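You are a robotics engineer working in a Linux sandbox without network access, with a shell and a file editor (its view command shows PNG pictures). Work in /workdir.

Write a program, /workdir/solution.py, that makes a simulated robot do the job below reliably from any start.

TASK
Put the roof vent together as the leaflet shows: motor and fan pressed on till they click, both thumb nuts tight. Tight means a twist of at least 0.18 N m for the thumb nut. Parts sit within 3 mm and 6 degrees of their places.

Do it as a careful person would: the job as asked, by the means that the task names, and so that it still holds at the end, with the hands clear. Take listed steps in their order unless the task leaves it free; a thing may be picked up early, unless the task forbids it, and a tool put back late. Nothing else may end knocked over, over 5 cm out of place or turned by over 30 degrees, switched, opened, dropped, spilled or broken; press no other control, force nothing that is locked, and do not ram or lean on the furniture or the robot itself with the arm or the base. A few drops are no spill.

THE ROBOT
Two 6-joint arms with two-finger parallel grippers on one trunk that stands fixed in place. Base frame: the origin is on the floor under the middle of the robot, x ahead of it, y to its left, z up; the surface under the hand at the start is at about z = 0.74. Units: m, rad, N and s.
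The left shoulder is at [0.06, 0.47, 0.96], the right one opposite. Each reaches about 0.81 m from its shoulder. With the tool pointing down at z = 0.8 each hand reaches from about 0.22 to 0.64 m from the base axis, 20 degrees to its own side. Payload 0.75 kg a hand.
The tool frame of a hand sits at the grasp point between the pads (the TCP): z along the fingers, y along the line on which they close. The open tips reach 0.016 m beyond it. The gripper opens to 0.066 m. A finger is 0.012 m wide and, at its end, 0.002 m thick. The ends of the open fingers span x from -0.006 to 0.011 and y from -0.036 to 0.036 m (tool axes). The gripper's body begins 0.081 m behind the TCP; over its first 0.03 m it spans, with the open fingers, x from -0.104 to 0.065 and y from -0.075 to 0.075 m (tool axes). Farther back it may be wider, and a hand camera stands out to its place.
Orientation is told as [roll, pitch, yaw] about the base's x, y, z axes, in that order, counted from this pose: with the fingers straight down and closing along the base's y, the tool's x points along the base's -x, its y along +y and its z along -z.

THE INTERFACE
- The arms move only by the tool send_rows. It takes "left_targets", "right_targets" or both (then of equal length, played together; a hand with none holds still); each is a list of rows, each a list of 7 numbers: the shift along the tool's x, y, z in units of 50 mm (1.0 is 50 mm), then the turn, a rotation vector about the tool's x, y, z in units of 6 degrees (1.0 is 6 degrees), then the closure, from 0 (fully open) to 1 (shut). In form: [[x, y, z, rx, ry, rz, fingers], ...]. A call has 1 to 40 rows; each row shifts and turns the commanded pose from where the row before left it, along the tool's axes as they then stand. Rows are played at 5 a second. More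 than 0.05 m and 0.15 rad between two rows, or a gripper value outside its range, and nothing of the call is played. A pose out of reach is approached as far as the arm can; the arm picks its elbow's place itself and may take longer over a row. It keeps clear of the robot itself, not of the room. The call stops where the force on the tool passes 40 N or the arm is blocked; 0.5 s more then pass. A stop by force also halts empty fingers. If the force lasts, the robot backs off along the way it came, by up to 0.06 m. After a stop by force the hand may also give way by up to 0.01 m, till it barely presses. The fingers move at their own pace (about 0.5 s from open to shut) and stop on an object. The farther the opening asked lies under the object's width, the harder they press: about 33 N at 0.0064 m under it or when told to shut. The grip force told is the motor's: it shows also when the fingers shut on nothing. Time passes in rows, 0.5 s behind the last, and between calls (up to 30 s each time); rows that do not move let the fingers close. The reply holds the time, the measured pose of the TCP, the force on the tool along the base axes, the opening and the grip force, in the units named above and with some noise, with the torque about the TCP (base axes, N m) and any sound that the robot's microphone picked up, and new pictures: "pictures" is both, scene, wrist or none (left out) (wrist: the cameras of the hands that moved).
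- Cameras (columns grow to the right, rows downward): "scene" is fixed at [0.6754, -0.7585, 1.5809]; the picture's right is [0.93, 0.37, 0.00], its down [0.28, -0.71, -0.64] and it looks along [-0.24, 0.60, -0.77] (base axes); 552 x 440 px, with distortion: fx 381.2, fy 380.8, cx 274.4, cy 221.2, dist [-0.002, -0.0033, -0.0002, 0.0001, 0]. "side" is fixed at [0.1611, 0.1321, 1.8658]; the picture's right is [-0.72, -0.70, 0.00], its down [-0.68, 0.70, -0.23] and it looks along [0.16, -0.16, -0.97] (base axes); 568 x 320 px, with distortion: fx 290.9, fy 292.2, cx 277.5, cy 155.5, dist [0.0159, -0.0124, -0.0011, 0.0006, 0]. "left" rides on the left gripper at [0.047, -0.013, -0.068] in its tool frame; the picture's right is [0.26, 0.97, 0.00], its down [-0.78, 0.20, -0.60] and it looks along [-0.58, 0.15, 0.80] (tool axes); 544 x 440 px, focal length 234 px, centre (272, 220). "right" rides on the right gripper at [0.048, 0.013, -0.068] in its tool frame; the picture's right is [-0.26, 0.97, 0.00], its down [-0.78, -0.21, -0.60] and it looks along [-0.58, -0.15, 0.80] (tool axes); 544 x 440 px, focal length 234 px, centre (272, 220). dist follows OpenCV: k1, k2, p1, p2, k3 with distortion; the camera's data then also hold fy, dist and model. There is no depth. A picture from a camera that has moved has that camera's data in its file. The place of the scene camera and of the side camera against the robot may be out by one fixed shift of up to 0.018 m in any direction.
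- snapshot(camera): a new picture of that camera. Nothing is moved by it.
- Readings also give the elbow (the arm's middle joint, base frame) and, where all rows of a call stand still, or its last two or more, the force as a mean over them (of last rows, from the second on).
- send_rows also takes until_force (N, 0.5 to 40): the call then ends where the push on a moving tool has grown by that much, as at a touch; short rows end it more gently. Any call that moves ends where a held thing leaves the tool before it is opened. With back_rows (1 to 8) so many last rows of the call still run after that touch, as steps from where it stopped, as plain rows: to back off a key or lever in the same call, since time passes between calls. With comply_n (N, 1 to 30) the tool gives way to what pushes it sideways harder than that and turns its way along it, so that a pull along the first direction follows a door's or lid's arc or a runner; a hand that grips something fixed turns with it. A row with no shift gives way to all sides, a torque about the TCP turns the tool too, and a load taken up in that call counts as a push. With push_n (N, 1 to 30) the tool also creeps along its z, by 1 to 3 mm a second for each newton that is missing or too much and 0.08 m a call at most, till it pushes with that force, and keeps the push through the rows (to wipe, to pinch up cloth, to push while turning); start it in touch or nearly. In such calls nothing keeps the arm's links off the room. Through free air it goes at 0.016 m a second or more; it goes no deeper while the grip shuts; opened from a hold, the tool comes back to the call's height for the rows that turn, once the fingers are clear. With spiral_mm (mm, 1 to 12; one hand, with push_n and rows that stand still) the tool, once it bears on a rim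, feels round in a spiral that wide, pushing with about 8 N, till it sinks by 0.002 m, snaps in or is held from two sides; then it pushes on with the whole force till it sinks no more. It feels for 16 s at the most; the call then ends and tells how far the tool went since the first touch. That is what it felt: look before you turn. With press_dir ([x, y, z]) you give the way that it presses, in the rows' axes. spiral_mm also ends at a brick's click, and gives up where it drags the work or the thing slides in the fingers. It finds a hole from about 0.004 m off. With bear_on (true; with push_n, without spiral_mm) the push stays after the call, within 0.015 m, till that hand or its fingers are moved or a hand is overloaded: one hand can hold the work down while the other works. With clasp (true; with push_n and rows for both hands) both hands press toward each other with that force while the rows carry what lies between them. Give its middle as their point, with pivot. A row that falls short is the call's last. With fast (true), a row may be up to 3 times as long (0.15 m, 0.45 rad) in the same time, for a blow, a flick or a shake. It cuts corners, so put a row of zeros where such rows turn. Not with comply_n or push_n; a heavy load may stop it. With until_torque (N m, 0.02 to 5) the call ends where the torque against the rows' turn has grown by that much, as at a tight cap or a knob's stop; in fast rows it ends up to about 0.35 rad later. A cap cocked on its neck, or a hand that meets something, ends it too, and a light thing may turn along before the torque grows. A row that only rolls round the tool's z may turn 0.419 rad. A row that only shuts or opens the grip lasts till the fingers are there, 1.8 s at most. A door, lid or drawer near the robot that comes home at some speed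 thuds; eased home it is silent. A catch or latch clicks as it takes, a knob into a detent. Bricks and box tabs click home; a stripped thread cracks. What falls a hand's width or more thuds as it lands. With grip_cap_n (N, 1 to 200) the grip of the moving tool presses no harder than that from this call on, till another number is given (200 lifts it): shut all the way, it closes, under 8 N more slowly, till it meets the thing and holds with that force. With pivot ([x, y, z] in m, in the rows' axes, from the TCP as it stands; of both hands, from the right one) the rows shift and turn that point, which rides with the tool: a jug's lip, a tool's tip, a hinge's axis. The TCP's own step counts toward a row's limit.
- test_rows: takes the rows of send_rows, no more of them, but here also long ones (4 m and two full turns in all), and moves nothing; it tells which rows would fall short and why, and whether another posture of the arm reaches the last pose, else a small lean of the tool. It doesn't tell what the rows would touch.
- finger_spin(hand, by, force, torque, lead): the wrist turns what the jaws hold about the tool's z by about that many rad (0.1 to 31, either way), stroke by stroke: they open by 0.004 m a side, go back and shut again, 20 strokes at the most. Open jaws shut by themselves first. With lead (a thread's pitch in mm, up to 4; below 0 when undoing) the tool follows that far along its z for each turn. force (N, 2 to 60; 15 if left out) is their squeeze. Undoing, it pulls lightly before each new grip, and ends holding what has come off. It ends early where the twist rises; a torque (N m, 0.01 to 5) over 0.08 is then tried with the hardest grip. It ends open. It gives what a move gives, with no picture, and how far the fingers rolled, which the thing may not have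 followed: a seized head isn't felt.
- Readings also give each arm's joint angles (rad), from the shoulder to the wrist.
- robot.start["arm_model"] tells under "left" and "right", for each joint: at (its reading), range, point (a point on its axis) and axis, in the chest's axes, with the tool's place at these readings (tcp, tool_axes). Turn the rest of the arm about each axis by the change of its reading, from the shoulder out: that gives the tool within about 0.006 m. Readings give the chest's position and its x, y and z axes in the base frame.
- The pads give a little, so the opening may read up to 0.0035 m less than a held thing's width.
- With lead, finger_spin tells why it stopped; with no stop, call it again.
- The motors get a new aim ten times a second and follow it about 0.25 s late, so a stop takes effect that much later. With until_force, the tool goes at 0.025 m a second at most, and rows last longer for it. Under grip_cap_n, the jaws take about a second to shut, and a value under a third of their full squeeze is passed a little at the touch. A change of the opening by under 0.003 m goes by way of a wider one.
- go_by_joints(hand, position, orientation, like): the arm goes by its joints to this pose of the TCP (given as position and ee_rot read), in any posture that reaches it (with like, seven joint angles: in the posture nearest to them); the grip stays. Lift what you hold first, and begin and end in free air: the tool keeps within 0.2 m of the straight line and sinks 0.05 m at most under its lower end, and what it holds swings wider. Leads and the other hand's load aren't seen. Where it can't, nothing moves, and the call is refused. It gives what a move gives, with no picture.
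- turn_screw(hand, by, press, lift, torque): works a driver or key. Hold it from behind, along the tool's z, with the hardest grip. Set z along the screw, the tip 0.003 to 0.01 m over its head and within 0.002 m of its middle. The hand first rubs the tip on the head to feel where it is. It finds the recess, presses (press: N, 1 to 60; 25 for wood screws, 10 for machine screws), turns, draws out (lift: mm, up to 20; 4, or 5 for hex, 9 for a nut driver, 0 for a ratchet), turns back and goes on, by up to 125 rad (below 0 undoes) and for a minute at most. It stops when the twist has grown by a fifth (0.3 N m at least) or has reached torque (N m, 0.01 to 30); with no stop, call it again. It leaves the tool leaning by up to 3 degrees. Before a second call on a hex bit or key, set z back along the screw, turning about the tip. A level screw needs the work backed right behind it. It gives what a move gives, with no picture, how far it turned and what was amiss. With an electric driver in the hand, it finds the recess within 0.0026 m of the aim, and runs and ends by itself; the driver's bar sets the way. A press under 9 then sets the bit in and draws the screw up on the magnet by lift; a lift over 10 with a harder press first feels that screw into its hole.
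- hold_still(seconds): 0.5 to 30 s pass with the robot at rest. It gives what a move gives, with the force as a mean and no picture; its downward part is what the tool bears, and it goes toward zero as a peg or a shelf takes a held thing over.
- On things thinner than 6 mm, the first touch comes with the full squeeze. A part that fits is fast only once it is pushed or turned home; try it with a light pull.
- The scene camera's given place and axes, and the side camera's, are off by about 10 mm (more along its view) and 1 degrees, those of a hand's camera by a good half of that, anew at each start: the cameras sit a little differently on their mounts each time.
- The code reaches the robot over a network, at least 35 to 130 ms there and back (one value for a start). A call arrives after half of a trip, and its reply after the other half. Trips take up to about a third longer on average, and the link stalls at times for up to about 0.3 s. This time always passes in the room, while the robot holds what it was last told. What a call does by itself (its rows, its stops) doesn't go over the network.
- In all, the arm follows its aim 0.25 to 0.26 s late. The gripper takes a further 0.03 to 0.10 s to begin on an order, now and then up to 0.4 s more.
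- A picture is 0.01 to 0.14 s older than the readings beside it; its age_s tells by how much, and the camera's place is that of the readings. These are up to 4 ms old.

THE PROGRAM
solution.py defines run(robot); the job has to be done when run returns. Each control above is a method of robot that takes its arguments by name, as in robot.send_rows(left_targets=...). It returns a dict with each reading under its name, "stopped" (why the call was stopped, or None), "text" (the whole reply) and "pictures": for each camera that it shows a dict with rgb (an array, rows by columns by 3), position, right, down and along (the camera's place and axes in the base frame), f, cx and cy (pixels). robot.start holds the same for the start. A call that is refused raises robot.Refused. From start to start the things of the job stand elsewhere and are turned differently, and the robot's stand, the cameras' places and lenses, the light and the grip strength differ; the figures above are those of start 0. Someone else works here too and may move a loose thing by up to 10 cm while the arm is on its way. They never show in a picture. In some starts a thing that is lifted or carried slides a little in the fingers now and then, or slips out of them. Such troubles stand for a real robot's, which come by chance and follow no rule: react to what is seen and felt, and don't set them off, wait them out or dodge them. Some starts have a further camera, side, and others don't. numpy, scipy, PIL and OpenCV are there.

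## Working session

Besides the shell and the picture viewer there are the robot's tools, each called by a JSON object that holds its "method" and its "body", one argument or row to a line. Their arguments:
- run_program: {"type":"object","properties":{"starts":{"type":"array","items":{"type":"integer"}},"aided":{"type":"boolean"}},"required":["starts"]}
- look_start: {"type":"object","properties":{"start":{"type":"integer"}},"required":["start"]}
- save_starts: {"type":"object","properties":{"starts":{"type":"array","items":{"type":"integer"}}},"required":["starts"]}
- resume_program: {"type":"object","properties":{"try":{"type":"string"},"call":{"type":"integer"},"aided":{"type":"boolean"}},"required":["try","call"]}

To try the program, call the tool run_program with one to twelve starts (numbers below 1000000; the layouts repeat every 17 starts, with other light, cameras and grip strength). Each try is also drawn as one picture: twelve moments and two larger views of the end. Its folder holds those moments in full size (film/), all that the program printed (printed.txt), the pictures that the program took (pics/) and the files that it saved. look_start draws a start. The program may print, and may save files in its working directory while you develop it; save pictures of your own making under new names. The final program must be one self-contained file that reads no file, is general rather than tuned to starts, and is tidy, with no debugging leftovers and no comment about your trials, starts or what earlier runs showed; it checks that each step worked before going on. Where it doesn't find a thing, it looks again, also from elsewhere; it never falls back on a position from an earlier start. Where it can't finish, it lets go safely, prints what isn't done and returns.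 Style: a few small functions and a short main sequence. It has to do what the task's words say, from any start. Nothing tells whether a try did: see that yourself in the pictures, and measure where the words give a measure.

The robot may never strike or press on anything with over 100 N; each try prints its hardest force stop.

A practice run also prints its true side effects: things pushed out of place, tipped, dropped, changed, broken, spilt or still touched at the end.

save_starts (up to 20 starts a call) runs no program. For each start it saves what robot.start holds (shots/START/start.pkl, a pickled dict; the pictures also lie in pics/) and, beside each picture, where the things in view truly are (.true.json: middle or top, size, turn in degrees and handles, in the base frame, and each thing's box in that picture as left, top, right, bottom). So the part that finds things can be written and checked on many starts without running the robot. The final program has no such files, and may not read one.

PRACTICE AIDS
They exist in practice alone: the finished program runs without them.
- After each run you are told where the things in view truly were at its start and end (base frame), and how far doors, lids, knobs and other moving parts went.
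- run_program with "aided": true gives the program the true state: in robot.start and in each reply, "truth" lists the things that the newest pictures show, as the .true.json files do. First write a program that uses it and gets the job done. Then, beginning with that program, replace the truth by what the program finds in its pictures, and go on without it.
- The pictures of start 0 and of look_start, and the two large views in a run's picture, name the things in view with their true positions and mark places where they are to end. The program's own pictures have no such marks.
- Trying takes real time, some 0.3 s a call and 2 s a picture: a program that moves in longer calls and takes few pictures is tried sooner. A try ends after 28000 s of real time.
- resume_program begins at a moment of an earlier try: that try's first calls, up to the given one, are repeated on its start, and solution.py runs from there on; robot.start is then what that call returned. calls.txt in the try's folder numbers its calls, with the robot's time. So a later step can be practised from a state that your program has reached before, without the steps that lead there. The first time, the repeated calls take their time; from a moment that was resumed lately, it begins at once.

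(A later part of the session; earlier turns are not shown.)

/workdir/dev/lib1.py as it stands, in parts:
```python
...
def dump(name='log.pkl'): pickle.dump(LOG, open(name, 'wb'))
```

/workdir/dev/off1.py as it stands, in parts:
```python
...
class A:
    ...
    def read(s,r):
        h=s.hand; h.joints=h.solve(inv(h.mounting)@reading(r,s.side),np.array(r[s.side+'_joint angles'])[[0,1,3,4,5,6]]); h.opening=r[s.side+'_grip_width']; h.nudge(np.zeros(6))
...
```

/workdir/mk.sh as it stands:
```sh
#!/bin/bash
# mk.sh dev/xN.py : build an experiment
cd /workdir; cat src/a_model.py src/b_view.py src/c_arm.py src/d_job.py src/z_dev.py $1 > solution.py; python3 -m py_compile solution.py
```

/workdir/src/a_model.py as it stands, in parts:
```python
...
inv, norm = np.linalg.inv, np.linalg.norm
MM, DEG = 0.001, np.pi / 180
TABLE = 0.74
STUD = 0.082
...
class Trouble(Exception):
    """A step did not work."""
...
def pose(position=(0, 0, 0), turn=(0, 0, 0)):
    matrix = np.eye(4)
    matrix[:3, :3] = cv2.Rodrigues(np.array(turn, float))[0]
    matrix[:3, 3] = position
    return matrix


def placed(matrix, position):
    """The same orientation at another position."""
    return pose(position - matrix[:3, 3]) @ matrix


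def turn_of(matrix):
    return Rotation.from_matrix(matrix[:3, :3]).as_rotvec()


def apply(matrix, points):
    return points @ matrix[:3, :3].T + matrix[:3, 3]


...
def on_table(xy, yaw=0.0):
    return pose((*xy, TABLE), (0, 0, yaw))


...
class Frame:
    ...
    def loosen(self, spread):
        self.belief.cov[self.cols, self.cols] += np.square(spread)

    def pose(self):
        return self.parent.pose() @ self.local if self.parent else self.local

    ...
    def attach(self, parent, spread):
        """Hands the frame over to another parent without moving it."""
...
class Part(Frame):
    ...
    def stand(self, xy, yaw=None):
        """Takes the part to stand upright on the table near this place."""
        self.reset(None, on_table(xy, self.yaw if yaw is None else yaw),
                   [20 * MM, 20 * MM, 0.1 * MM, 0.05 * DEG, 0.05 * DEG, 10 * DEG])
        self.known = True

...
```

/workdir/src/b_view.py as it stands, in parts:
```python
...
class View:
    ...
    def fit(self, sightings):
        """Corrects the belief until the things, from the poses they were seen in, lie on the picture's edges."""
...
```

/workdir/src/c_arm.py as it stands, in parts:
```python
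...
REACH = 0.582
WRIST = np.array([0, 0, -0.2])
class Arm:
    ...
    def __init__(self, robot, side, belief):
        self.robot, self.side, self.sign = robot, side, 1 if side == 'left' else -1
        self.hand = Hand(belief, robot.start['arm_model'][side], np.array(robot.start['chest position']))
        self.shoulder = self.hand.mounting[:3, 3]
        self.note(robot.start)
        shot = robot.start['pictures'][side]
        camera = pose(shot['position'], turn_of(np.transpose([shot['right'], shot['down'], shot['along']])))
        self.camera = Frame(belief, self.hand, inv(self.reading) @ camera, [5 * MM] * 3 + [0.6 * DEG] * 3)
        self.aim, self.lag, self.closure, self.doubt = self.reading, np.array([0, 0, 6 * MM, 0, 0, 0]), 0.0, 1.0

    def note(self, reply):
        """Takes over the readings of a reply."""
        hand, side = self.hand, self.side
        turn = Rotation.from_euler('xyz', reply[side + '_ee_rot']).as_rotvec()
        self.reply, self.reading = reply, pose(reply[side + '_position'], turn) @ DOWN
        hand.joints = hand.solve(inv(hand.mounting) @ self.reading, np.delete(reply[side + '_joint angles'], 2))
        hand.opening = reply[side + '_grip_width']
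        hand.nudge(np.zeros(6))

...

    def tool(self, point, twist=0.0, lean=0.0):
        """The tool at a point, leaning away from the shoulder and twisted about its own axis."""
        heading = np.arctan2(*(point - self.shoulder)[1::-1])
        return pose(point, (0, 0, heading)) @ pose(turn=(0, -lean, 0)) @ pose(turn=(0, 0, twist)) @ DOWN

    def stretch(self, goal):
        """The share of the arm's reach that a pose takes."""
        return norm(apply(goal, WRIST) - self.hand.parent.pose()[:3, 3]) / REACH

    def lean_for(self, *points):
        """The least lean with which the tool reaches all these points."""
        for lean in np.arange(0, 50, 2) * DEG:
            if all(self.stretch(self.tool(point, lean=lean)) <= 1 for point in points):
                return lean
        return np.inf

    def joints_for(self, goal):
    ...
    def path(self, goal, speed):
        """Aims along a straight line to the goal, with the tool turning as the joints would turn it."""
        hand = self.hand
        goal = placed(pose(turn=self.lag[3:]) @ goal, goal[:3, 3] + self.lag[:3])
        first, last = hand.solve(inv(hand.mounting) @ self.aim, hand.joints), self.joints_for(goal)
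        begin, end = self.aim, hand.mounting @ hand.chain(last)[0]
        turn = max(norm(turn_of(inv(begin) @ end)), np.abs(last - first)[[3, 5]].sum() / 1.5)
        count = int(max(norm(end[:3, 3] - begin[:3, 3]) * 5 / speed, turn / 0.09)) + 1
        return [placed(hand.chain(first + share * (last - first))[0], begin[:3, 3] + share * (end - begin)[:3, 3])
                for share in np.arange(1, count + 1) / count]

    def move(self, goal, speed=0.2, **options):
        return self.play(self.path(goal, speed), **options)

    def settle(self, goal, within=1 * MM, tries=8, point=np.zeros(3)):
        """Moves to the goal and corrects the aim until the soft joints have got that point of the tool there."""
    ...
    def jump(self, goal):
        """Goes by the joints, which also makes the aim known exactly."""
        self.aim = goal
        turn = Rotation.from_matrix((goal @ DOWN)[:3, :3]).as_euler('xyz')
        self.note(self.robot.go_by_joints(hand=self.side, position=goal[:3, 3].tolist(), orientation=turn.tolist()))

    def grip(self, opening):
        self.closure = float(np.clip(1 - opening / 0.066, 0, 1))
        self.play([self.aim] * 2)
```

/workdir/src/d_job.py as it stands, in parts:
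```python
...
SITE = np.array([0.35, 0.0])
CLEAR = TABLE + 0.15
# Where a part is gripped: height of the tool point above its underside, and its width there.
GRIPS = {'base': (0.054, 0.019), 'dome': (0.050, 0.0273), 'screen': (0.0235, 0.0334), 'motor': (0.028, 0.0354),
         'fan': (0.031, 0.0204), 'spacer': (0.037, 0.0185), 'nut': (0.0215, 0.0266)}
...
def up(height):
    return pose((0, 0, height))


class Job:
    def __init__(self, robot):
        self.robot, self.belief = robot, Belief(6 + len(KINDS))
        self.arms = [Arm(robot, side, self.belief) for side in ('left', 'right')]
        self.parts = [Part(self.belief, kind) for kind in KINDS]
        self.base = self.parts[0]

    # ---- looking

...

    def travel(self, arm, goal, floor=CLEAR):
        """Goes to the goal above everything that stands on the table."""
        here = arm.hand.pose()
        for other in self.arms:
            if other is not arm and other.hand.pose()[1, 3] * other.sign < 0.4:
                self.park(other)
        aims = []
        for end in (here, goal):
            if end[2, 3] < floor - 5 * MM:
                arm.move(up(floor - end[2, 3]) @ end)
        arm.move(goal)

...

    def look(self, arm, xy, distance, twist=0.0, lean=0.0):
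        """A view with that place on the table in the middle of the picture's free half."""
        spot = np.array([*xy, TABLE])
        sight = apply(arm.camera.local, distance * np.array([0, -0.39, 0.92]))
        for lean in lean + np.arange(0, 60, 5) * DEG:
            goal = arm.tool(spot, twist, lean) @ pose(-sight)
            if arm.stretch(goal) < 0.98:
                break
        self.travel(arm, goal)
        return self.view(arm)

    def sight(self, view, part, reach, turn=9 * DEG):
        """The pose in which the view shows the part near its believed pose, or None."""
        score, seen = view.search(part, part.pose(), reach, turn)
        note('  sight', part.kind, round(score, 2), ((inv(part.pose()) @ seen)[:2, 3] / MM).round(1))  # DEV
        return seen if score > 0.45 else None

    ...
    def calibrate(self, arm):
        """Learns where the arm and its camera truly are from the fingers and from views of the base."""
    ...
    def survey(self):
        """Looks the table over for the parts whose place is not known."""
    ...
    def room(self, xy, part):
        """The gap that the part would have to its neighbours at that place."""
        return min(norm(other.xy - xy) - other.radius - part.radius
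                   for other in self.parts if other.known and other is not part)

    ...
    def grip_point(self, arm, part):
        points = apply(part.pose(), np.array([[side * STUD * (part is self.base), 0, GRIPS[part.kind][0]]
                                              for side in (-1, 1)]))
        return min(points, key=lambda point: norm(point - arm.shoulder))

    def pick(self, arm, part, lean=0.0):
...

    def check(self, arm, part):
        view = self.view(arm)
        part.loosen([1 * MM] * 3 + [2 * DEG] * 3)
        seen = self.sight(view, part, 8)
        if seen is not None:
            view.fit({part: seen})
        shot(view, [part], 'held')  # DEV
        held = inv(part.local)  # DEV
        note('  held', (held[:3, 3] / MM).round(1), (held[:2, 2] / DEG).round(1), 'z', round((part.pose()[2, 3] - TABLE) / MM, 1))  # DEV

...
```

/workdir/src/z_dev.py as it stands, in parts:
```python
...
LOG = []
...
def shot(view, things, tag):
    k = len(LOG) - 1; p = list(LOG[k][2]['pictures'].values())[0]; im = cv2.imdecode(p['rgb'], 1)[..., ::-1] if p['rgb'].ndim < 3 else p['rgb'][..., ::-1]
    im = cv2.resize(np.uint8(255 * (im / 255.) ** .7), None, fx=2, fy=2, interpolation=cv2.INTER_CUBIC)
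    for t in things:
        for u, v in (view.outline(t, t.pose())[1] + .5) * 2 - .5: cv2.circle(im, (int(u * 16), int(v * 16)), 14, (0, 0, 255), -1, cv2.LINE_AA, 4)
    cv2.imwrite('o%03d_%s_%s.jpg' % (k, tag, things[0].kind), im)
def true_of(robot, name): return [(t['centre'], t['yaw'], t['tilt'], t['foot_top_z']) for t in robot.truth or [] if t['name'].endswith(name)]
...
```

View /workdir/view/m.png

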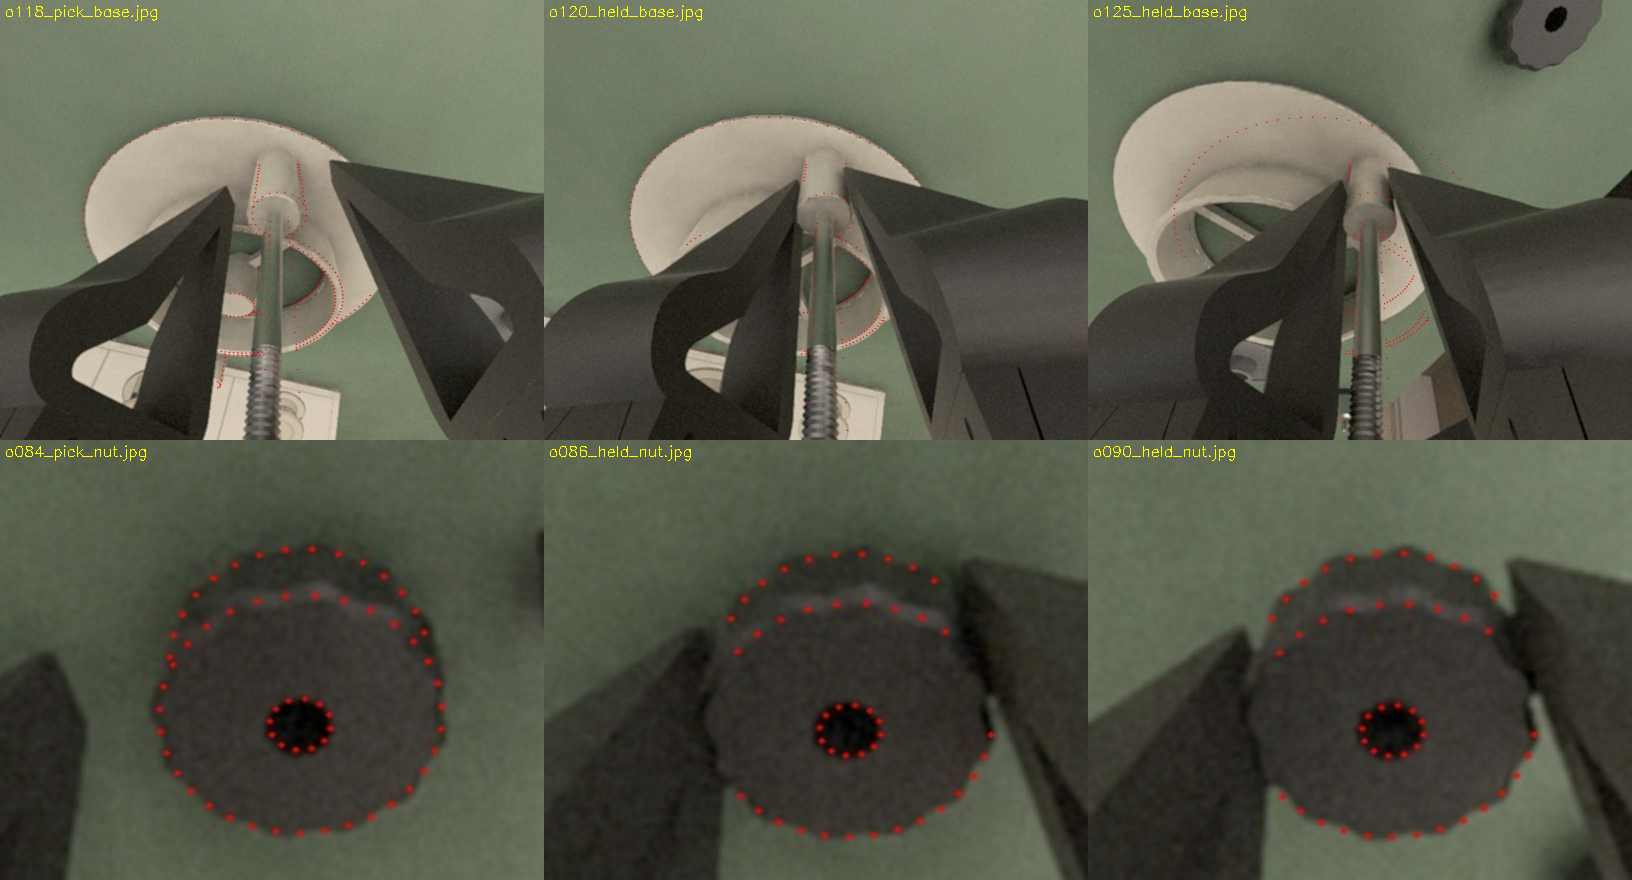

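```bash
cd /workdir
cd src && python3 - <<'EOF'
s=open('c_arm.py').read()
s=s.replace("""        goal = placed(pose(turn=self.lag[3:]) @ goal, goal[:3, 3] + self.lag[:3])
""","""        goal = self.within_reach(placed(pose(turn=self.lag[3:]) @ goal, goal[:3, 3] + self.lag[:3]))
""")
s=s.replace('''    def lean_for(''','''    def within_reach(self, goal):
        """The pose, drawn level toward the shoulder as far as the arm's length demands."""
        arm = apply(goal, WRIST) - self.hand.parent.pose()[:3, 3]
        excess = 1 - np.sqrt((1.025 * REACH) ** 2 - arm[2] ** 2) / norm(arm[:2])
        return pose(-max(excess, 0) * arm * [1, 1, 0]) @ goal

    def lean_for(''')
s=s.replace("""        for lean in np.arange(0, 50, 2) * DEG:
            if all(self.stretch(self.tool(point, lean=lean)) <= 1 for point in points):
                return lean
        return np.inf
""","""        offsets = np.array(points) - self.hand.parent.pose()[:3, 3]
        for lean in np.arange(0, 50, 2) * DEG:
            away, above = norm(offsets[:, :2], axis=1) - 0.2 * np.sin(lean), offsets[:, 2] + 0.2 * np.cos(lean)
            if np.hypot(away, above).max() <= REACH:
                return lean
        return np.inf
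""")
s=s.replace("""    def tool(self, point, twist=0.0, lean=0.0):
        \"\"\"The tool at a point, leaning away from the shoulder and twisted about its own axis.\"\"\"
        heading = np.arctan2(*(point - self.shoulder)[1::-1])
        return pose(point, (0, 0, heading)) @""","""    def heading(self, point):
        return np.arctan2(point[1] - self.shoulder[1], point[0] - self.shoulder[0])

    def tool(self, point, twist=0.0, lean=0.0):
        \"\"\"The tool at a point, leaning away from the shoulder and twisted about its own axis.\"\"\"
        return pose(point, (0, 0, self.heading(point))) @""")
s=s.replace("np.array([0, 0, 6 * MM, 0, 0, 0])","np.array([0, 0, 8 * MM, 0, 0, 0])")
open('c_arm.py','w').write(s)

s=open('d_job.py').read()
a=s.index("    def travel("); b=s.index("    def look(")
s=s[:a]+'''    def travel(self, arm, goal):
        """Goes to the goal high enough for the hand and its load to pass over all parts on the way."""
        here = arm.hand.pose()
        for other in self.arms:
            if other is not arm and other.hand.pose()[1, 3] * other.sign < 0.4 and goal is not other.rest:
                self.travel(other, other.rest) if goal is not arm.rest else None
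        load = [part for part in self.parts if part.parent is arm.hand]
        width = max([0.1] + [part.radius + 0.02 for part in load])
        below = max([0.02] + [here[2, 3] - part.pose()[2, 3] for part in load])
        tops = [part.pose()[2, 3] + part.height for part in self.parts if part.known and part not in load
                and gap_to_line(part.xy, here[:2, 3], goal[:2, 3]) < part.radius + width]
        floor = max(tops + [TABLE]) + below + 0.025
        if norm(goal[:2, 3] - here[:2, 3]) > 0.012 or norm(turn_of(inv(here) @ goal)) > 10 * DEG:
            for end in (here, goal):
                if end[2, 3] < floor - 5 * MM:
                    arm.move(up(floor - end[2, 3]) @ end)
        arm.move(goal)

'''+s[b:]
s=s.replace('''        for other in self.arms:
            if other is not arm and other.hand.pose()[1, 3] * other.sign < 0.4 and goal is not other.rest:
                self.travel(other, other.rest) if goal is not arm.rest else None
''','''        other = self.arms[arm is self.arms[0]]
        if goal is not arm.rest and norm(other.hand.pose()[:3, 3] - other.rest[:3, 3]) > 0.05:
            self.travel(other, other.rest)
''')
s=s.replace('''class Job:''','''def gap_to_line(xy, start, end):
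    way = end - start
    return norm(xy - start - way * np.clip((xy - start) @ way / (way @ way + 1e-12), 0, 1))


def wrapped(angle, period=2 * np.pi):
    return (angle + period / 2) % period - period / 2


class Job:''').replace("CLEAR = TABLE + 0.15\n","")
a=s.index("    def check(")
s=s[:a]+'''    def check(self, arm, part, *others):
        """Looks how the part lies in the hand, and where the others stand."""
        view = self.view(arm)
        part.loosen([0.5 * MM] * 3 + [1 * DEG] * 2 + [3 * DEG])
        for other in others:
            other.loosen([0.5 * MM, 0.5 * MM, 0, 0, 0, 0.3 * DEG])
        sightings = {thing: self.sight(view, thing, 10, (30 if part is self.base else 9) * DEG) for thing in (part, *others)}
        sightings = {thing: seen for thing, seen in sightings.items() if seen is not None}
        if sightings:
            view.fit(sightings)
        shot(view, [part, *others], 'held')  # DEV
        note('  held', (part.local[:3, 3] / MM).round(1), (part.local[:2, 2] / DEG).round(1), 'z', round((part.pose()[2, 3] - TABLE) / MM, 1))  # DEV

    def release(self, arm, part):
        arm.grip(GRIPS[part.kind][1] + 0.022)
        part.stand(part.xy)
        arm.move(arm.hand.pose() @ up(-0.06))

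    def in_the_way(self, part, xy):
        return gap_to_line(xy, self.base.xy, SITE) < part.radius + self.base.radius + 0.025

    def relay(self, part, taker):
        """Moves the part to a free place, out of the base's way, where the taker can grip it from straight above."""
        height, plans = GRIPS[part.kind][0], []
        for x in np.arange(0.29, 0.56, 0.02):
            for y in np.arange(0, 0.45, 0.02) * taker.sign:
                xy, point = np.array([x, y]), np.array([x, y, TABLE + height + 0.03])
                if taker.lean_for(point) or self.in_the_way(part, xy) or x - part.radius < 0.24:
                    continue
                for arm in self.arms:
                    lean = arm.lean_for(point, self.grip_point(arm, part) + [0, 0, 0.03])
                    cost = lean + 0.5 * norm(xy - part.xy) - 20 * min(self.room(xy, part), 0.045)
                    plans.append((cost + 0.5 * norm(point - taker.shoulder), xy, arm, lean))
        _, xy, arm, lean = min(plans, key=lambda plan: plan[0])
        note('relay', part.kind, part.xy.round(3), xy, arm.side, round(lean / DEG))  # DEV
        self.pick(arm, part, lean)
        goal = on_table(xy, part.yaw + arm.heading(xy) - arm.heading(part.xy))
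        self.travel(arm, up(0.03) @ goal @ inv(part.local))
        self.check(arm, part)
        arm.settle(up(0.008) @ goal @ inv(part.local), 4 * MM)
        arm.move(up(-0.006) @ goal @ inv(part.local), 0.03)
        self.release(arm, part)

    def taker(self, part):
        """The arm that is to fit the part: spacers and nuts go one to each side."""
        twins = [other for other in self.parts if other.kind == part.kind and other is not part]
        return self.arms[int(part.xy[1] < (twins[0].xy[1] if twins else 0))]

    def stud(self, arm):
        """The foot of the stud on this arm's side."""
        return min((self.base.pose() @ pose((side * STUD, 0, 0)) for side in (-1, 1)),
                   key=lambda foot: -foot[1, 3] * arm.sign)

    def base_is_handy(self):
        return norm(self.base.xy - SITE) < 0.012 and abs(wrapped(self.base.yaw - np.pi / 2, np.pi)) < 35 * DEG

    def drag_base(self):
        """Slides the base by a pillar to where both arms reach it from straight above."""
        base = self.base
        for _ in range(4):
            for part in self.parts[1:]:
                if self.in_the_way(part, part.xy):
                    self.relay(part, self.taker(part))
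            if self.base_is_handy():
                return
            arms = [arm for arm in self.arms if arm.lean_for(self.grip_point(arm, base)) < 15 * DEG] or self.arms
            arm = max(arms, key=lambda arm: self.grip_point(arm, base)[0])
            point = self.grip_point(arm, base)
            self.pick(arm, base, arm.lean_for(point + [0, 0, 0.03]))
            side = np.sign(inv(base.local)[0, 3])
            for _ in range(8):
                way = SITE - base.xy
                turn = np.clip(wrapped(arm.sign * side * np.pi / 2 - base.yaw), -25 * DEG, 25 * DEG)
                arm.move(on_table(base.xy + way * min(1, 0.045 / norm(way)), base.yaw + turn) @ inv(base.local), 0.06)
                base.stand(base.xy)
                self.check(arm, base)
                base.attach(arm.hand, np.zeros(6))
                note('  drag', base.xy.round(3), round(base.yaw / DEG), arm.reply[arm.side + '_force'])  # DEV
                if self.base_is_handy():
                    break
            self.release(arm, base)
        raise Trouble('the base would not come within reach')

    def fetch(self, arm, part):
        """Takes the part up with the tool straight down, after bringing it nearer if need be."""
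        if arm.lean_for(self.grip_point(arm, part) + [0, 0, 0.02]):
            self.relay(part, arm)
        self.pick(arm, part)
'''
s=s.replace("""        part.loosen([0.5 * MM] * 3 + [1 * DEG] * 2 + [3 * DEG])
""","""        part.loosen([0.5 * MM] * 3 + [1 * DEG] * 2 + [3 * DEG])
""")
open('d_job.py','w').write(s)
s=open('c_arm.py').read()
s=s.replace("""
    def note(self, reply):""","""        self.rest = self.tool(np.array([0.27, 0.48 * self.sign, 1.0]))

    def note(self, reply):""")
open('c_arm.py','w').write(s)
s=open('z_dev.py').read()
s+='''
def save(job, name):
    fr = job.belief.frames; idx = lambda f: None if f is None else fr.index(f)
    st = dict(call=len(LOG) - 1, cov=job.belief.cov.copy(), frames=[dict({k: v for k, v in vars(f).items() if k not in ('belief', 'fingers', 'parent')}, parent=idx(f.parent)) for f in fr],
              arms=[{k: v for k, v in vars(a).items() if k in ('aim', 'lag', 'closure', 'doubt')} for a in job.arms], start=job.start0)
    pickle.dump(st, open('state_%s.pkl' % name, 'wb')); note('SAVED', name); print('saved', name, 'at call', st['call'])
def load(robot, path):
    st = pickle.load(open(path, 'rb')); now = robot.start; robot.start = st['start']; job = new_job(robot); fr = job.belief.frames
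    job.belief.cov = st['cov']
    for f, d in zip(fr, st['frames']):
        for k, v in d.items():
            if k not in ('tubes', 'radius', 'height'): setattr(f, k, v)
        f.parent = None if d['parent'] is None else fr[d['parent']]
    for a, d in zip(job.arms, st['arms']): vars(a).update(d); a.note(now)
    return job
def new_job(robot):
    job = Job(robot); job.start0 = robot.start; return job
def prepare(robot):
    job = new_job(robot)
    for arm in job.arms: arm.jump(arm.rest)
    for arm in job.arms: job.calibrate(arm)
    job.survey(); save(job, 'survey')
    job.drag_base(); save(job, 'base')
    return job
'''
open('z_dev.py','w').write(s)
EOF
cat > ../dev/x3.py <<'EOF'

def hover(job, arm, part, target, z):
    """target(): pose of the seat's foot"""
    def goal(h):
        t = target(); G = up(z + h) @ on_table(t[:2, 3], yaw) @ inv(part.local); return G
    t = target(); yaw = part.yaw + arm.heading(t[:2, 3]) - arm.heading(part.xy)
    job.travel(arm, goal(.035)); job.check(arm, part, job.base)
    arm.settle(goal(.012), 2 * MM, point=part.local[:3, 3]); job.check(arm, part, job.base)
    arm.settle(goal(.006), 1 * MM, point=part.local[:3, 3]); job.check(arm, part, job.base)
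    return goal
def where(job, arm, part, target):
    return ((part.pose()[:3, 3] - target()[:3, 3]) / MM).round(1), arm.reply[arm.side + '_force'], arm.hand.opening
def main(robot):
    job = prepare(robot); base = job.base
    for part, z, depth in ((job.parts[2], .035, .04), (job.parts[3], .035, .04)):
        arm = job.taker(part); job.fetch(arm, part); goal = hover(job, arm, part, base.pose, z); save(job, part.kind)
        for h in np.arange(.003, -depth, -.003):
            arm.move(goal(h), .03); note('down', round(h * 1e3), *where(job, arm, part, base.pose))
        job.check(arm, part, base); note(true_of(robot, part.kind))
        arm.grip(GRIPS[part.kind][1] + .016); part.attach(base, np.zeros(6)); arm.move(arm.hand.pose() @ up(-.08)); job.check(arm, part, base); note(true_of(robot, part.kind))
        save(job, part.kind + '_done')
EOF
../mk.sh dev/x3.py
```

```text
(no output)
```

{"method": "run_program", "body": {
  "starts": [2],
  "aided": true
}}

```text
start 2: the program ran to its end; ended at 288 s after 255 calls; force stops 2, the hardest at 40 N; side effects: rv screen is still touched; picture: runs/013_start2/film.png
truly, at the start (base frame, m): vent base middle [0.474, 0.087, 0.794], turned 84.0 degrees; fly screen middle [0.496, 0.324, 0.749], turned -87.0 degrees; vent dome middle [0.544, -0.27, 0.765], turned 6.0 degrees; spacer middle [0.635, -0.077, 0.76], turned 35.0 degrees; spacer middle [0.339, -0.252, 0.76], turned -79.0 degrees; fan motor middle [0.273, 0.093, 0.76], turned -155.0 degrees; fan middle [0.345, 0.409, 0.753], turned -160.0 degrees; thumb nut middle [0.508, -0.069, 0.747], turned 5.0 degrees; thumb nut middle [0.343, -0.09, 0.747], turned 164.0 degrees
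truly, at the end (base frame, m): vent base middle [0.369, 0.004, 0.794], turned 138.0 degrees; fly screen middle [0.353, -0.012, 0.804], turned -129.0 degrees; vent dome middle [0.544, -0.27, 0.765], turned 6.0 degrees; spacer middle [0.635, -0.077, 0.76], turned 35.0 degrees; spacer middle [0.339, -0.252, 0.76], turned -79.0 degrees; fan motor middle [0.362, 0.05, 0.776], turned 164.0 degrees; fan middle [0.345, 0.409, 0.753], turned -160.0 degrees; thumb nut middle [0.508, -0.069, 0.747], turned 5.0 degrees; thumb nut middle [0.313, -0.138, 0.747], turned 165.0 degrees
saved survey at call 48
saved base at call 140
saved screen at call 174
saved screen_done at call 193
saved motor at call 236
saved motor_done at call 255
```

```bash
cd /workdir; cut -c1-150 runs/013_start2/notes.txt | grep -v -e settle -e calibrate -e found | tail -90
```

```text
#204 send_rows stops so far: 1, the hardest at 40 N
#205 send_rows stops so far: 1, the hardest at 40 N
#206 send_rows stops so far: 1, the hardest at 40 N
#207 send_rows stops so far: 1, the hardest at 40 N
#208 send_rows stops so far: 1, the hardest at 40 N
#209 send_rows stops so far: 1, the hardest at 40 N
#210 send_rows stops so far: 1, the hardest at 40 N
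#211 send_rows stops so far: 1, the hardest at 40 N
#212 send_rows stops so far: 1, the hardest at 40 N
#212   sight motor 0.74 [-0.2 -0.4]
#213 send_rows stops so far: 1, the hardest at 40 N
#213   width 0.035
#214 send_rows stops so far: 1, the hardest at 40 N
#214   sight motor 0.75 [ 1.1 -1.1]
#214   held [ 2.5 -0.2 29.3] [-0.1  0.2] z 0.0
#215 send_rows stops so far: 1, the hardest at 40 N
#216 send_rows stops so far: 1, the hardest at 40 N
#217 send_rows stops so far: 1, the hardest at 40 N
#218 send_rows stops so far: 1, the hardest at 40 N
#218   sight motor 0.75 [0. 0.]
#218   sight base 0.5 [ 5.8 -7. ]
#218   held [ 2.6 -0.  29.4] [-0.4 -0.1] z 74.9
#219 send_rows stops so far: 1, the hardest at 40 N
#220 send_rows stops so far: 1, the hardest at 40 N
#221 send_rows stops so far: 1, the hardest at 40 N
#222 send_rows stops so far: 1, the hardest at 40 N
#223 send_rows stops so far: 1, the hardest at 40 N
#224 send_rows stops so far: 1, the hardest at 40 N
#225 send_rows stops so far: 1, the hardest at 40 N
#226 send_rows stops so far: 1, the hardest at 40 N
#227 send_rows stops so far: 1, the hardest at 40 N
#227   sight motor 0.64 [4.9 3.3]
#227   sight base 0.76 [ 6.3 -2.6]
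#227   held [ 4.9  0.5 29.6] [1.6 0.4] z 43.0
#228 send_rows stops so far: 1, the hardest at 40 N
#229 send_rows stops so far: 1, the hardest at 40 N
#230 send_rows stops so far: 1, the hardest at 40 N
#231 send_rows stops so far: 1, the hardest at 40 N
#232 send_rows stops so far: 1, the hardest at 40 N
#233 send_rows stops so far: 1, the hardest at 40 N
#234 send_rows stops so far: 1, the hardest at 40 N
#235 send_rows stops so far: 1, the hardest at 40 N
#236 send_rows stops so far: 1, the hardest at 40 N
#236   sight motor 0.66 [1.  4.9]
#236   sight base 0.76 [ 2.7 -1.6]
#236   held [ 6.1 -0.2 29.8] [ 4.3 -1.1] z 43.2
#236 SAVED motor
#237 send_rows stops so far: 1, the hardest at 40 N
#237 down 3 [ 7.2  4.6 43.1] [1.6, 4.7, 17.5] 0.0347
#238 send_rows stops so far: 1, the hardest at 40 N
#238 down 0 [ 7.2  4.7 43. ] [1.7, 5.7, 20.7] 0.0347
#239 send_rows stops so far: 1, the hardest at 40 N
#239 down -3 [ 7.3  4.7 43. ] [0.4, 7.2, 24.0] 0.0347
#240 send_rows stops so far: 1, the hardest at 40 N
#240 down -6 [ 7.4  4.6 42.6] [-0.1, 7.0, 25.3] 0.0347
#241 send_rows stops so far: 1, the hardest at 40 N
#241 down -9 [ 7.8  4.2 41.6] [-1.3, 8.2, 25.6] 0.0347
#242 send_rows stops so far: 1, the hardest at 40 N
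#242 down -12 [ 7.8  4.1 41.3] [-3.6, 12.3, 28.8] 0.0347
#243 send_rows stops so far: 1, the hardest at 40 N
#243 down -15 [ 3.4  1.8 25.5] [2.7, 2.3, 21.7] 0.0323
#244 send_rows stops so far: 1, the hardest at 40 N
#244 down -18 [ 3.5  1.6 25.5] [0.7, 4.3, 23.7] 0.0323
#245 send_rows stops so far: 1, the hardest at 40 N
#245 down -21 [ 3.5  1.4 25.4] [-0.9, 6.2, 24.9] 0.0323
#246 send_rows stops so far: 1, the hardest at 40 N
#246 down -24 [ 3.8  1.2 25.5] [0.3, 5.3, 30.3] 0.0323
#247 send_rows stops so far: 1, the hardest at 40 N
#247 down -27 [ 3.9  1.  25.5] [-2.2, 8.1, 31.3] 0.0323
#248 send_rows stops so far: 1, the hardest at 40 N
#248 down -30 [ 4.   0.4 25.3] [-3.1, 10.7, 33.2] 0.0323
#249 send_rows stops so far: 1, the hardest at 40 N
#249 down -33 [ 4.6 -0.8 25.1] [-3.2, 10.7, 36.2] 0.0323
#250 send_rows stops so far: 1, the hardest at 40 N
#250 down -36 [ 4.8 -1.3 25.1] [-4.7, 13.1, 37.2] 0.0323
#251 send_rows stops so far: 2, the hardest at 40 N | stopped in row 1 (left hand): the force on the tool passed its limit at 40 N (the readings are f
#251 down -39 [ 5.  -1.7 26.1] [-1.4, 2.3, 2.1] 0.0323
#252 send_rows stops so far: 2, the hardest at 40 N
#252   sight motor 0.51 [-0.8  0. ]
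#252   sight base 0.77 [ 0.4 -0.1]
#252   held [ 5.9 -0.3 29.8] [ 4.1 -1.4] z 26.2
#252 [([0.369, -0.002, 0.805], -157.0, 38, [0.775, 0.836])]
#253 send_rows stops so far: 2, the hardest at 40 N
#254 send_rows stops so far: 2, the hardest at 40 N
#255 send_rows stops so far: 2, the hardest at 40 N
#255   sight motor 0.71 [4.6 0.7]
#255   sight base 0.72 [ 0.5 -0.1]
#255   held [-0.8 -5.5 26.4] [ 0.6 -0.6] z 26.4
#255 [([0.362, 0.05, 0.776], 164.0, 142, [0.745, 0.808])]
#255 SAVED motor_done
```

```bash
cd /workdir && ls && wc -l src/* dev/*.py && cat mk.sh && cat src/a_model.py
```

```text
__pycache__
dev
mk.sh
pics
runs
shots
solution.py
src
start0
view
  256 src/a_model.py
  139 src/b_view.py
  117 src/c_arm.py
  250 src/d_job.py
   57 src/z_dev.py
   65 dev/ba.py
   45 dev/ba2.py
    6 dev/crop.py
   38 dev/e1.py
   53 dev/e2.py
   28 dev/e3.py
   20 dev/e4.py
   18 dev/e5.py
   26 dev/e6.py
   14 dev/e7.py
   31 dev/fanfit.py
   23 dev/fing.py
   40 dev/fing2.py
   52 dev/fit0.py
   25 dev/k1.py
   13 dev/k2.py
   17 dev/k3.py
   15 dev/k4.py
   15 dev/kin0.py
   37 dev/lib0.py
   58 dev/lib1.py
   15 dev/mont.py
   34 dev/off1.py
   10 dev/off2.py
   26 dev/off3.py
   11 dev/plot.py
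    4 dev/rowsum.py
   51 dev/t1.py
   13 dev/truepose.py
   15 dev/x1.py
   13 dev/x2.py
   21 dev/x3.py
 1671 total
#!/bin/bash
# mk.sh dev/xN.py : build an experiment
cd /workdir; cat src/a_model.py src/b_view.py src/c_arm.py src/d_job.py src/z_dev.py $1 > solution.py; python3 -m py_compile solution.py
"""Puts the roof vent together with two arms, guided by the hand cameras."""
import cv2
import numpy as np
from scipy.spatial.transform import Rotation

inv, norm = np.linalg.inv, np.linalg.norm
MM, DEG = 0.001, np.pi / 180
TABLE = 0.74
STUD = 0.082

# Each part is a stack of tubes: (offset, bore, radius, bottom, top) in mm, and the edges that show:
# t and b are the top and bottom rims, i and j those of the bore, s the sides.
TUBES = {
    'base': [(0, 59.7, 100, 0, 6.8, 't'), (0, 59.75, 63.9, 3.5, 35.1, 'tij'), (0, 0, 12, 3.5, 34.5, 't'),
             (-82, 0, 9.5, 7, 49.8, 'ts'), (82, 0, 9.5, 7, 49.8, 'ts'),
             (-82, 0, 3, 50, 109, 's'), (82, 0, 3, 50, 109, 's')],
    'dome': [(0, 0, 105.9, 0, 12, 'tb'), (0, 0, 45, 12, 28, ''), (0, 0, 13.65, 28, 49, 't'),
             (-82, 0, 3.6, 12, 14.9, 't'), (82, 0, 3.6, 12, 14.9, 't')],
    'screen': [(0, 12.3, 57.1, 0, 3.9, 'tb'), (0, 12.3, 16.7, 4, 18, 'tis')],
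    'motor': [(0, 0, 17.7, 0, 7, 'tb'), (0, 0, 17.7, 7, 27.2, 'ts'), (0, 0, 16, 27.2, 29.9, 't'),
              (0, 0, 2.4, 30, 41, 's')],
    'fan': [(0, 0, 10.2, 12, 25.5, 'ts')],
    'spacer': [(0, 4, 9.25, 0, 40, 'tibs')],
    'nut': [(0, 2.9, 13.3, 5, 15, 'tib')],
}
# Corners of one fan blade, and of one finger in the tool frame, counted from its pad (mm).
BLADE = np.array([[9.7, -3.9, 0.5], [50.3, -17.2, 1], [53.8, 0, 6.5], [50.3, 17.2, 11.5], [9.7, 3.9, 10]])
FINGER = np.array([[8, 1.9, 16.9], [13.5, 13.7, -10], [8, 0.1, 16.9], [-1.7, 0.1, 16.9], [-18.5, 4.6, -30],
                   [-29, 7.5, -60], [17, 5, -30], [17, 21, -26]])
KNUCKLE = np.array([[16, 5, -24], [16, 19, -24], [25, 7, -42], [26, 25, -42], [25, 8, -55], [21, 35, -58], [-29, 8, -60]])
# How a part looks from above: colour, at which height, between which radii, and where the table begins (mm).
LOOKS = {'base': ('white', 7, 68, 96, 106), 'dome': ('white', 12, 0, 100, 114), 'screen': ('dark', 3, 18, 53, 62),
         'motor': ('grey', 28, 0, 14, 40), 'fan': ('blue', 8, 0, 25, 60), 'spacer': ('dark', 20, 0, 7, 30),
         'nut': ('dark', 11, 0, 10, 20)}
# The turn after which a part that is not round looks the same again.
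PERIOD = {'base': 180 * DEG, 'dome': 180 * DEG, 'fan': 72 * DEG}
KINDS = ('base', 'dome', 'screen', 'motor', 'fan', 'spacer', 'spacer', 'nut', 'nut')


class Trouble(Exception):
    """A step did not work."""


# ---------------------------------------------------------------- poses

def pose(position=(0, 0, 0), turn=(0, 0, 0)):
    matrix = np.eye(4)
    matrix[:3, :3] = cv2.Rodrigues(np.array(turn, float))[0]
    matrix[:3, 3] = position
    return matrix


def placed(matrix, position):
    """The same orientation at another position."""
    return pose(position - matrix[:3, 3]) @ matrix


def turn_of(matrix):
    return Rotation.from_matrix(matrix[:3, :3]).as_rotvec()


def apply(matrix, points):
    return points @ matrix[:3, :3].T + matrix[:3, 3]


def adjoint(matrix):
    """Turns a small shift and turn of a frame into a twist about the origin."""
    axes = matrix[:3, :3]
    return np.block([[axes, np.cross(matrix[:3, 3], axes.T).T], [np.zeros((3, 3)), axes]])


def on_table(xy, yaw=0.0):
    return pose((*xy, TABLE), (0, 0, yaw))


def circle(radius, count):
    angle = np.linspace(0, 2 * np.pi, count, endpoint=False)
    return np.c_[radius * np.cos(angle), radius * np.sin(angle), np.zeros(count)]


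def segment(start, end, count):
    """Points along a straight edge, each with the edge's direction."""
    share = np.linspace(0, 1, count + 2)[1:-1, None]
    return np.c_[start + share * (end - start), np.tile((end - start) / norm(end - start), (count, 1))]


# ---------------------------------------------------------------- what the robot believes

class Belief:
    """The frames of the arms and parts, with one covariance of all their errors."""

    def __init__(self, size):
        self.frames = []
        self.cov = np.eye(6 * size)

    def nudge(self, step):
        for frame in self.frames:
            frame.nudge(step[frame.cols])


class Frame:
    """A pose that rides on a parent frame and has six uncertain numbers."""

    def __init__(self, belief, parent, local, spread):
        self.belief, self.cols = belief, np.arange(6) + 6 * len(belief.frames)
        belief.frames.append(self)
        self.reset(parent, local, spread)

    def reset(self, parent, local, spread):
        self.parent, self.local = parent, local
        self.belief.cov[self.cols] = self.belief.cov[:, self.cols] = 0
        self.loosen(spread)

    def loosen(self, spread):
        self.belief.cov[self.cols, self.cols] += np.square(spread)

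    def pose(self):
        return self.parent.pose() @ self.local if self.parent else self.local

    def twists(self):
        return adjoint(self.pose())

    def motion(self):
        """How the frame moves with each uncertain number of the belief."""
        motion = self.parent.motion() if self.parent else np.zeros((6, len(self.belief.cov)))
        motion[:, self.cols] = self.twists()
        return motion

    def nudge(self, step):
        self.local = self.local @ pose(step[:3], step[3:])

    def attach(self, parent, spread):
        """Hands the frame over to another parent without moving it."""
        where, change = self.pose(), np.eye(len(self.belief.cov))
        change[self.cols] = inv(adjoint(where)) @ (self.motion() - parent.motion())
        self.belief.cov = change @ self.belief.cov @ change.T
        self.parent, self.local = parent, inv(parent.pose()) @ where
        self.loosen(spread)


class Hand(Frame):
    """The tool frame of an arm; its uncertain numbers are the offsets of the six joints."""

    def __init__(self, belief, model, chest):
        turning = [0, 1, 3, 4, 5, 6]
        origin = np.array(model['point'][1])
        self.mounting = pose(chest + origin)
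        self.axes = [np.array(model['axis'][j]) / norm(model['axis'][j]) for j in turning]
        self.points = np.array(model['point'])[turning] - origin
        self.zero = np.array(model['at'])[turning]
        self.tool = pose(model['tcp'] - origin, turn_of(np.transpose(model['tool_axes'])))
        self.joints, self.offsets, self.opening = self.zero.copy(), np.zeros(6), 0.0
        shoulder = Frame(belief, None, self.mounting, [6 * MM] * 3 + [0.4 * DEG] * 3)
        super().__init__(belief, shoulder, self.tool, [2.5 * DEG] * 6)
        self.fingers = [Finger(self, side) for side in (-1, 1)]

    def chain(self, joints):
        """The tool's pose and the joints' twists in the shoulder's frame."""
        link, twists = np.eye(4), []
        for axis, point, angle in zip(self.axes, self.points, joints - self.zero):
            along = link[:3, :3] @ axis
            twists.append(np.r_[np.cross(apply(link, point), along), along])
            link = link @ pose(point, axis * angle) @ pose(-point)
        return link @ self.tool, np.transpose(twists)

    def solve(self, goal, joints):
        """The joint angles, near the given ones, that put the tool at a pose in the shoulder's frame."""
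        for _ in range(40):
            tool, twists = self.chain(joints)
            miss = inv(tool) @ goal
            miss, moves = np.r_[miss[:3, 3], turn_of(miss)], adjoint(inv(tool)) @ twists
            if norm(miss) < 1e-6:
                break
            step = np.linalg.solve(moves.T @ moves + 1e-6 * np.eye(6), moves.T @ miss)
            joints = joints + step / max(1, np.abs(step).max() / 0.3)
        return joints

    def twists(self):
        return adjoint(self.parent.pose()) @ self.chain(self.joints + self.offsets)[1]

    def nudge(self, step):
        self.offsets = self.offsets + step
        self.local = self.chain(self.joints + self.offsets)[0]


class Finger:
    """One finger of a hand, as its camera sees it."""

    def __init__(self, hand, side):
        self.hand, self.side, self.pose, self.motion = hand, side, hand.pose, hand.motion

    def plates(self):
        return [(piece * MM + [0, self.hand.opening / 2, 0]) * [1, self.side, 1] for piece in (FINGER, KNUCKLE)]

    def edges(self, eye):
        corners = self.plates()[0]
        return np.vstack([segment(corners[a], corners[b], count) for a, b, count in ((0, 1, 14), (2, 3, 6), (3, 4, 20))])


class Part(Frame):
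    """One part of the vent; its frame is in the middle of its underside."""

    def __init__(self, belief, kind):
        super().__init__(belief, None, np.eye(4), [1] * 6)
        self.kind, self.known = kind, False
        self.tubes = [(*np.multiply(tube[:5], MM), tube[5]) for tube in TUBES[kind]]
        self.radius = 55 * MM if kind == 'fan' else max(tube[2] for tube in self.tubes)
        self.height = max(tube[4] for tube in self.tubes)

    @property
    def xy(self):
        return self.pose()[:2, 3]

    @property
    def yaw(self):
        return np.arctan2(*self.pose()[1::-1, 0])

    def stand(self, xy, yaw=None):
        """Takes the part to stand upright on the table near this place."""
        self.reset(None, on_table(xy, self.yaw if yaw is None else yaw),
                   [20 * MM, 20 * MM, 0.1 * MM, 0.05 * DEG, 0.05 * DEG, 10 * DEG])
        self.known = True

    def plates(self):
        count = 5 if self.kind == 'fan' else 0
        return [apply(pose(turn=(0, 0, 72 * DEG * k)), BLADE * MM) for k in range(count)]

    def edges(self, eye):
        """Points on the edges that may show from the eye, each with the edge's direction."""
        edges = [segment(a, b, 6) for blade in self.plates() for a, b in zip(blade, blade[1:])]
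        for x, bore, radius, bottom, top, shown in self.tubes:
            rims = {'t': (radius, top), 'b': (radius, bottom), 'i': (bore, top), 'j': (bore, bottom)}
            for size, z in [rims[key] for key in shown if key in rims]:
                ring = circle(1, int(np.clip(size / MM * 2.5, 12, 120)))
                edges.append(np.c_[size * ring + [x, 0, z], np.cross([0, 0, 1], ring)])
            away = np.hypot(eye[0] - x, eye[1])
            for side in (-1, 1) if 's' in shown and away > radius else ():
                angle = np.arctan2(eye[1], eye[0] - x) + side * np.arccos(radius / away)
                foot = np.array([x + radius * np.cos(angle), radius * np.sin(angle), bottom])
                edges.append(segment(foot, foot + [0, 0, top - bottom], int((top - bottom) / (3.5 * MM))))
        return np.vstack(edges)

    def hides(self, where, points, eye):
        """Which points lie behind this part if it has that pose, seen from the eye."""
        own, skin = inv(where), 0.1 * MM
        points = apply(own, points)
        ray, hidden = apply(own, eye) - points, np.zeros(len(points), bool)
        for x, bore, radius, bottom, top, _ in self.tubes:
            ends = (np.array([[bottom + skin], [top - skin]]) - points[:, 2]) / (ray[:, 2] + 1e-12)
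            first, last = np.clip(np.sort(ends, axis=0), 0, 1)
            start, way = points[:, :2] - [x, 0], ray[:, :2]
            nearest = np.clip(-(start * way).sum(1) / ((way * way).sum(1) + 1e-12), first, last)
            at_first, at_last, at_nearest = (norm(start + way * t[:, None], axis=1) for t in (first, last, nearest))
            hidden |= (last > first) & (at_nearest < radius - skin) & (np.maximum(at_first, at_last) > bore + skin)
        return hidden
```

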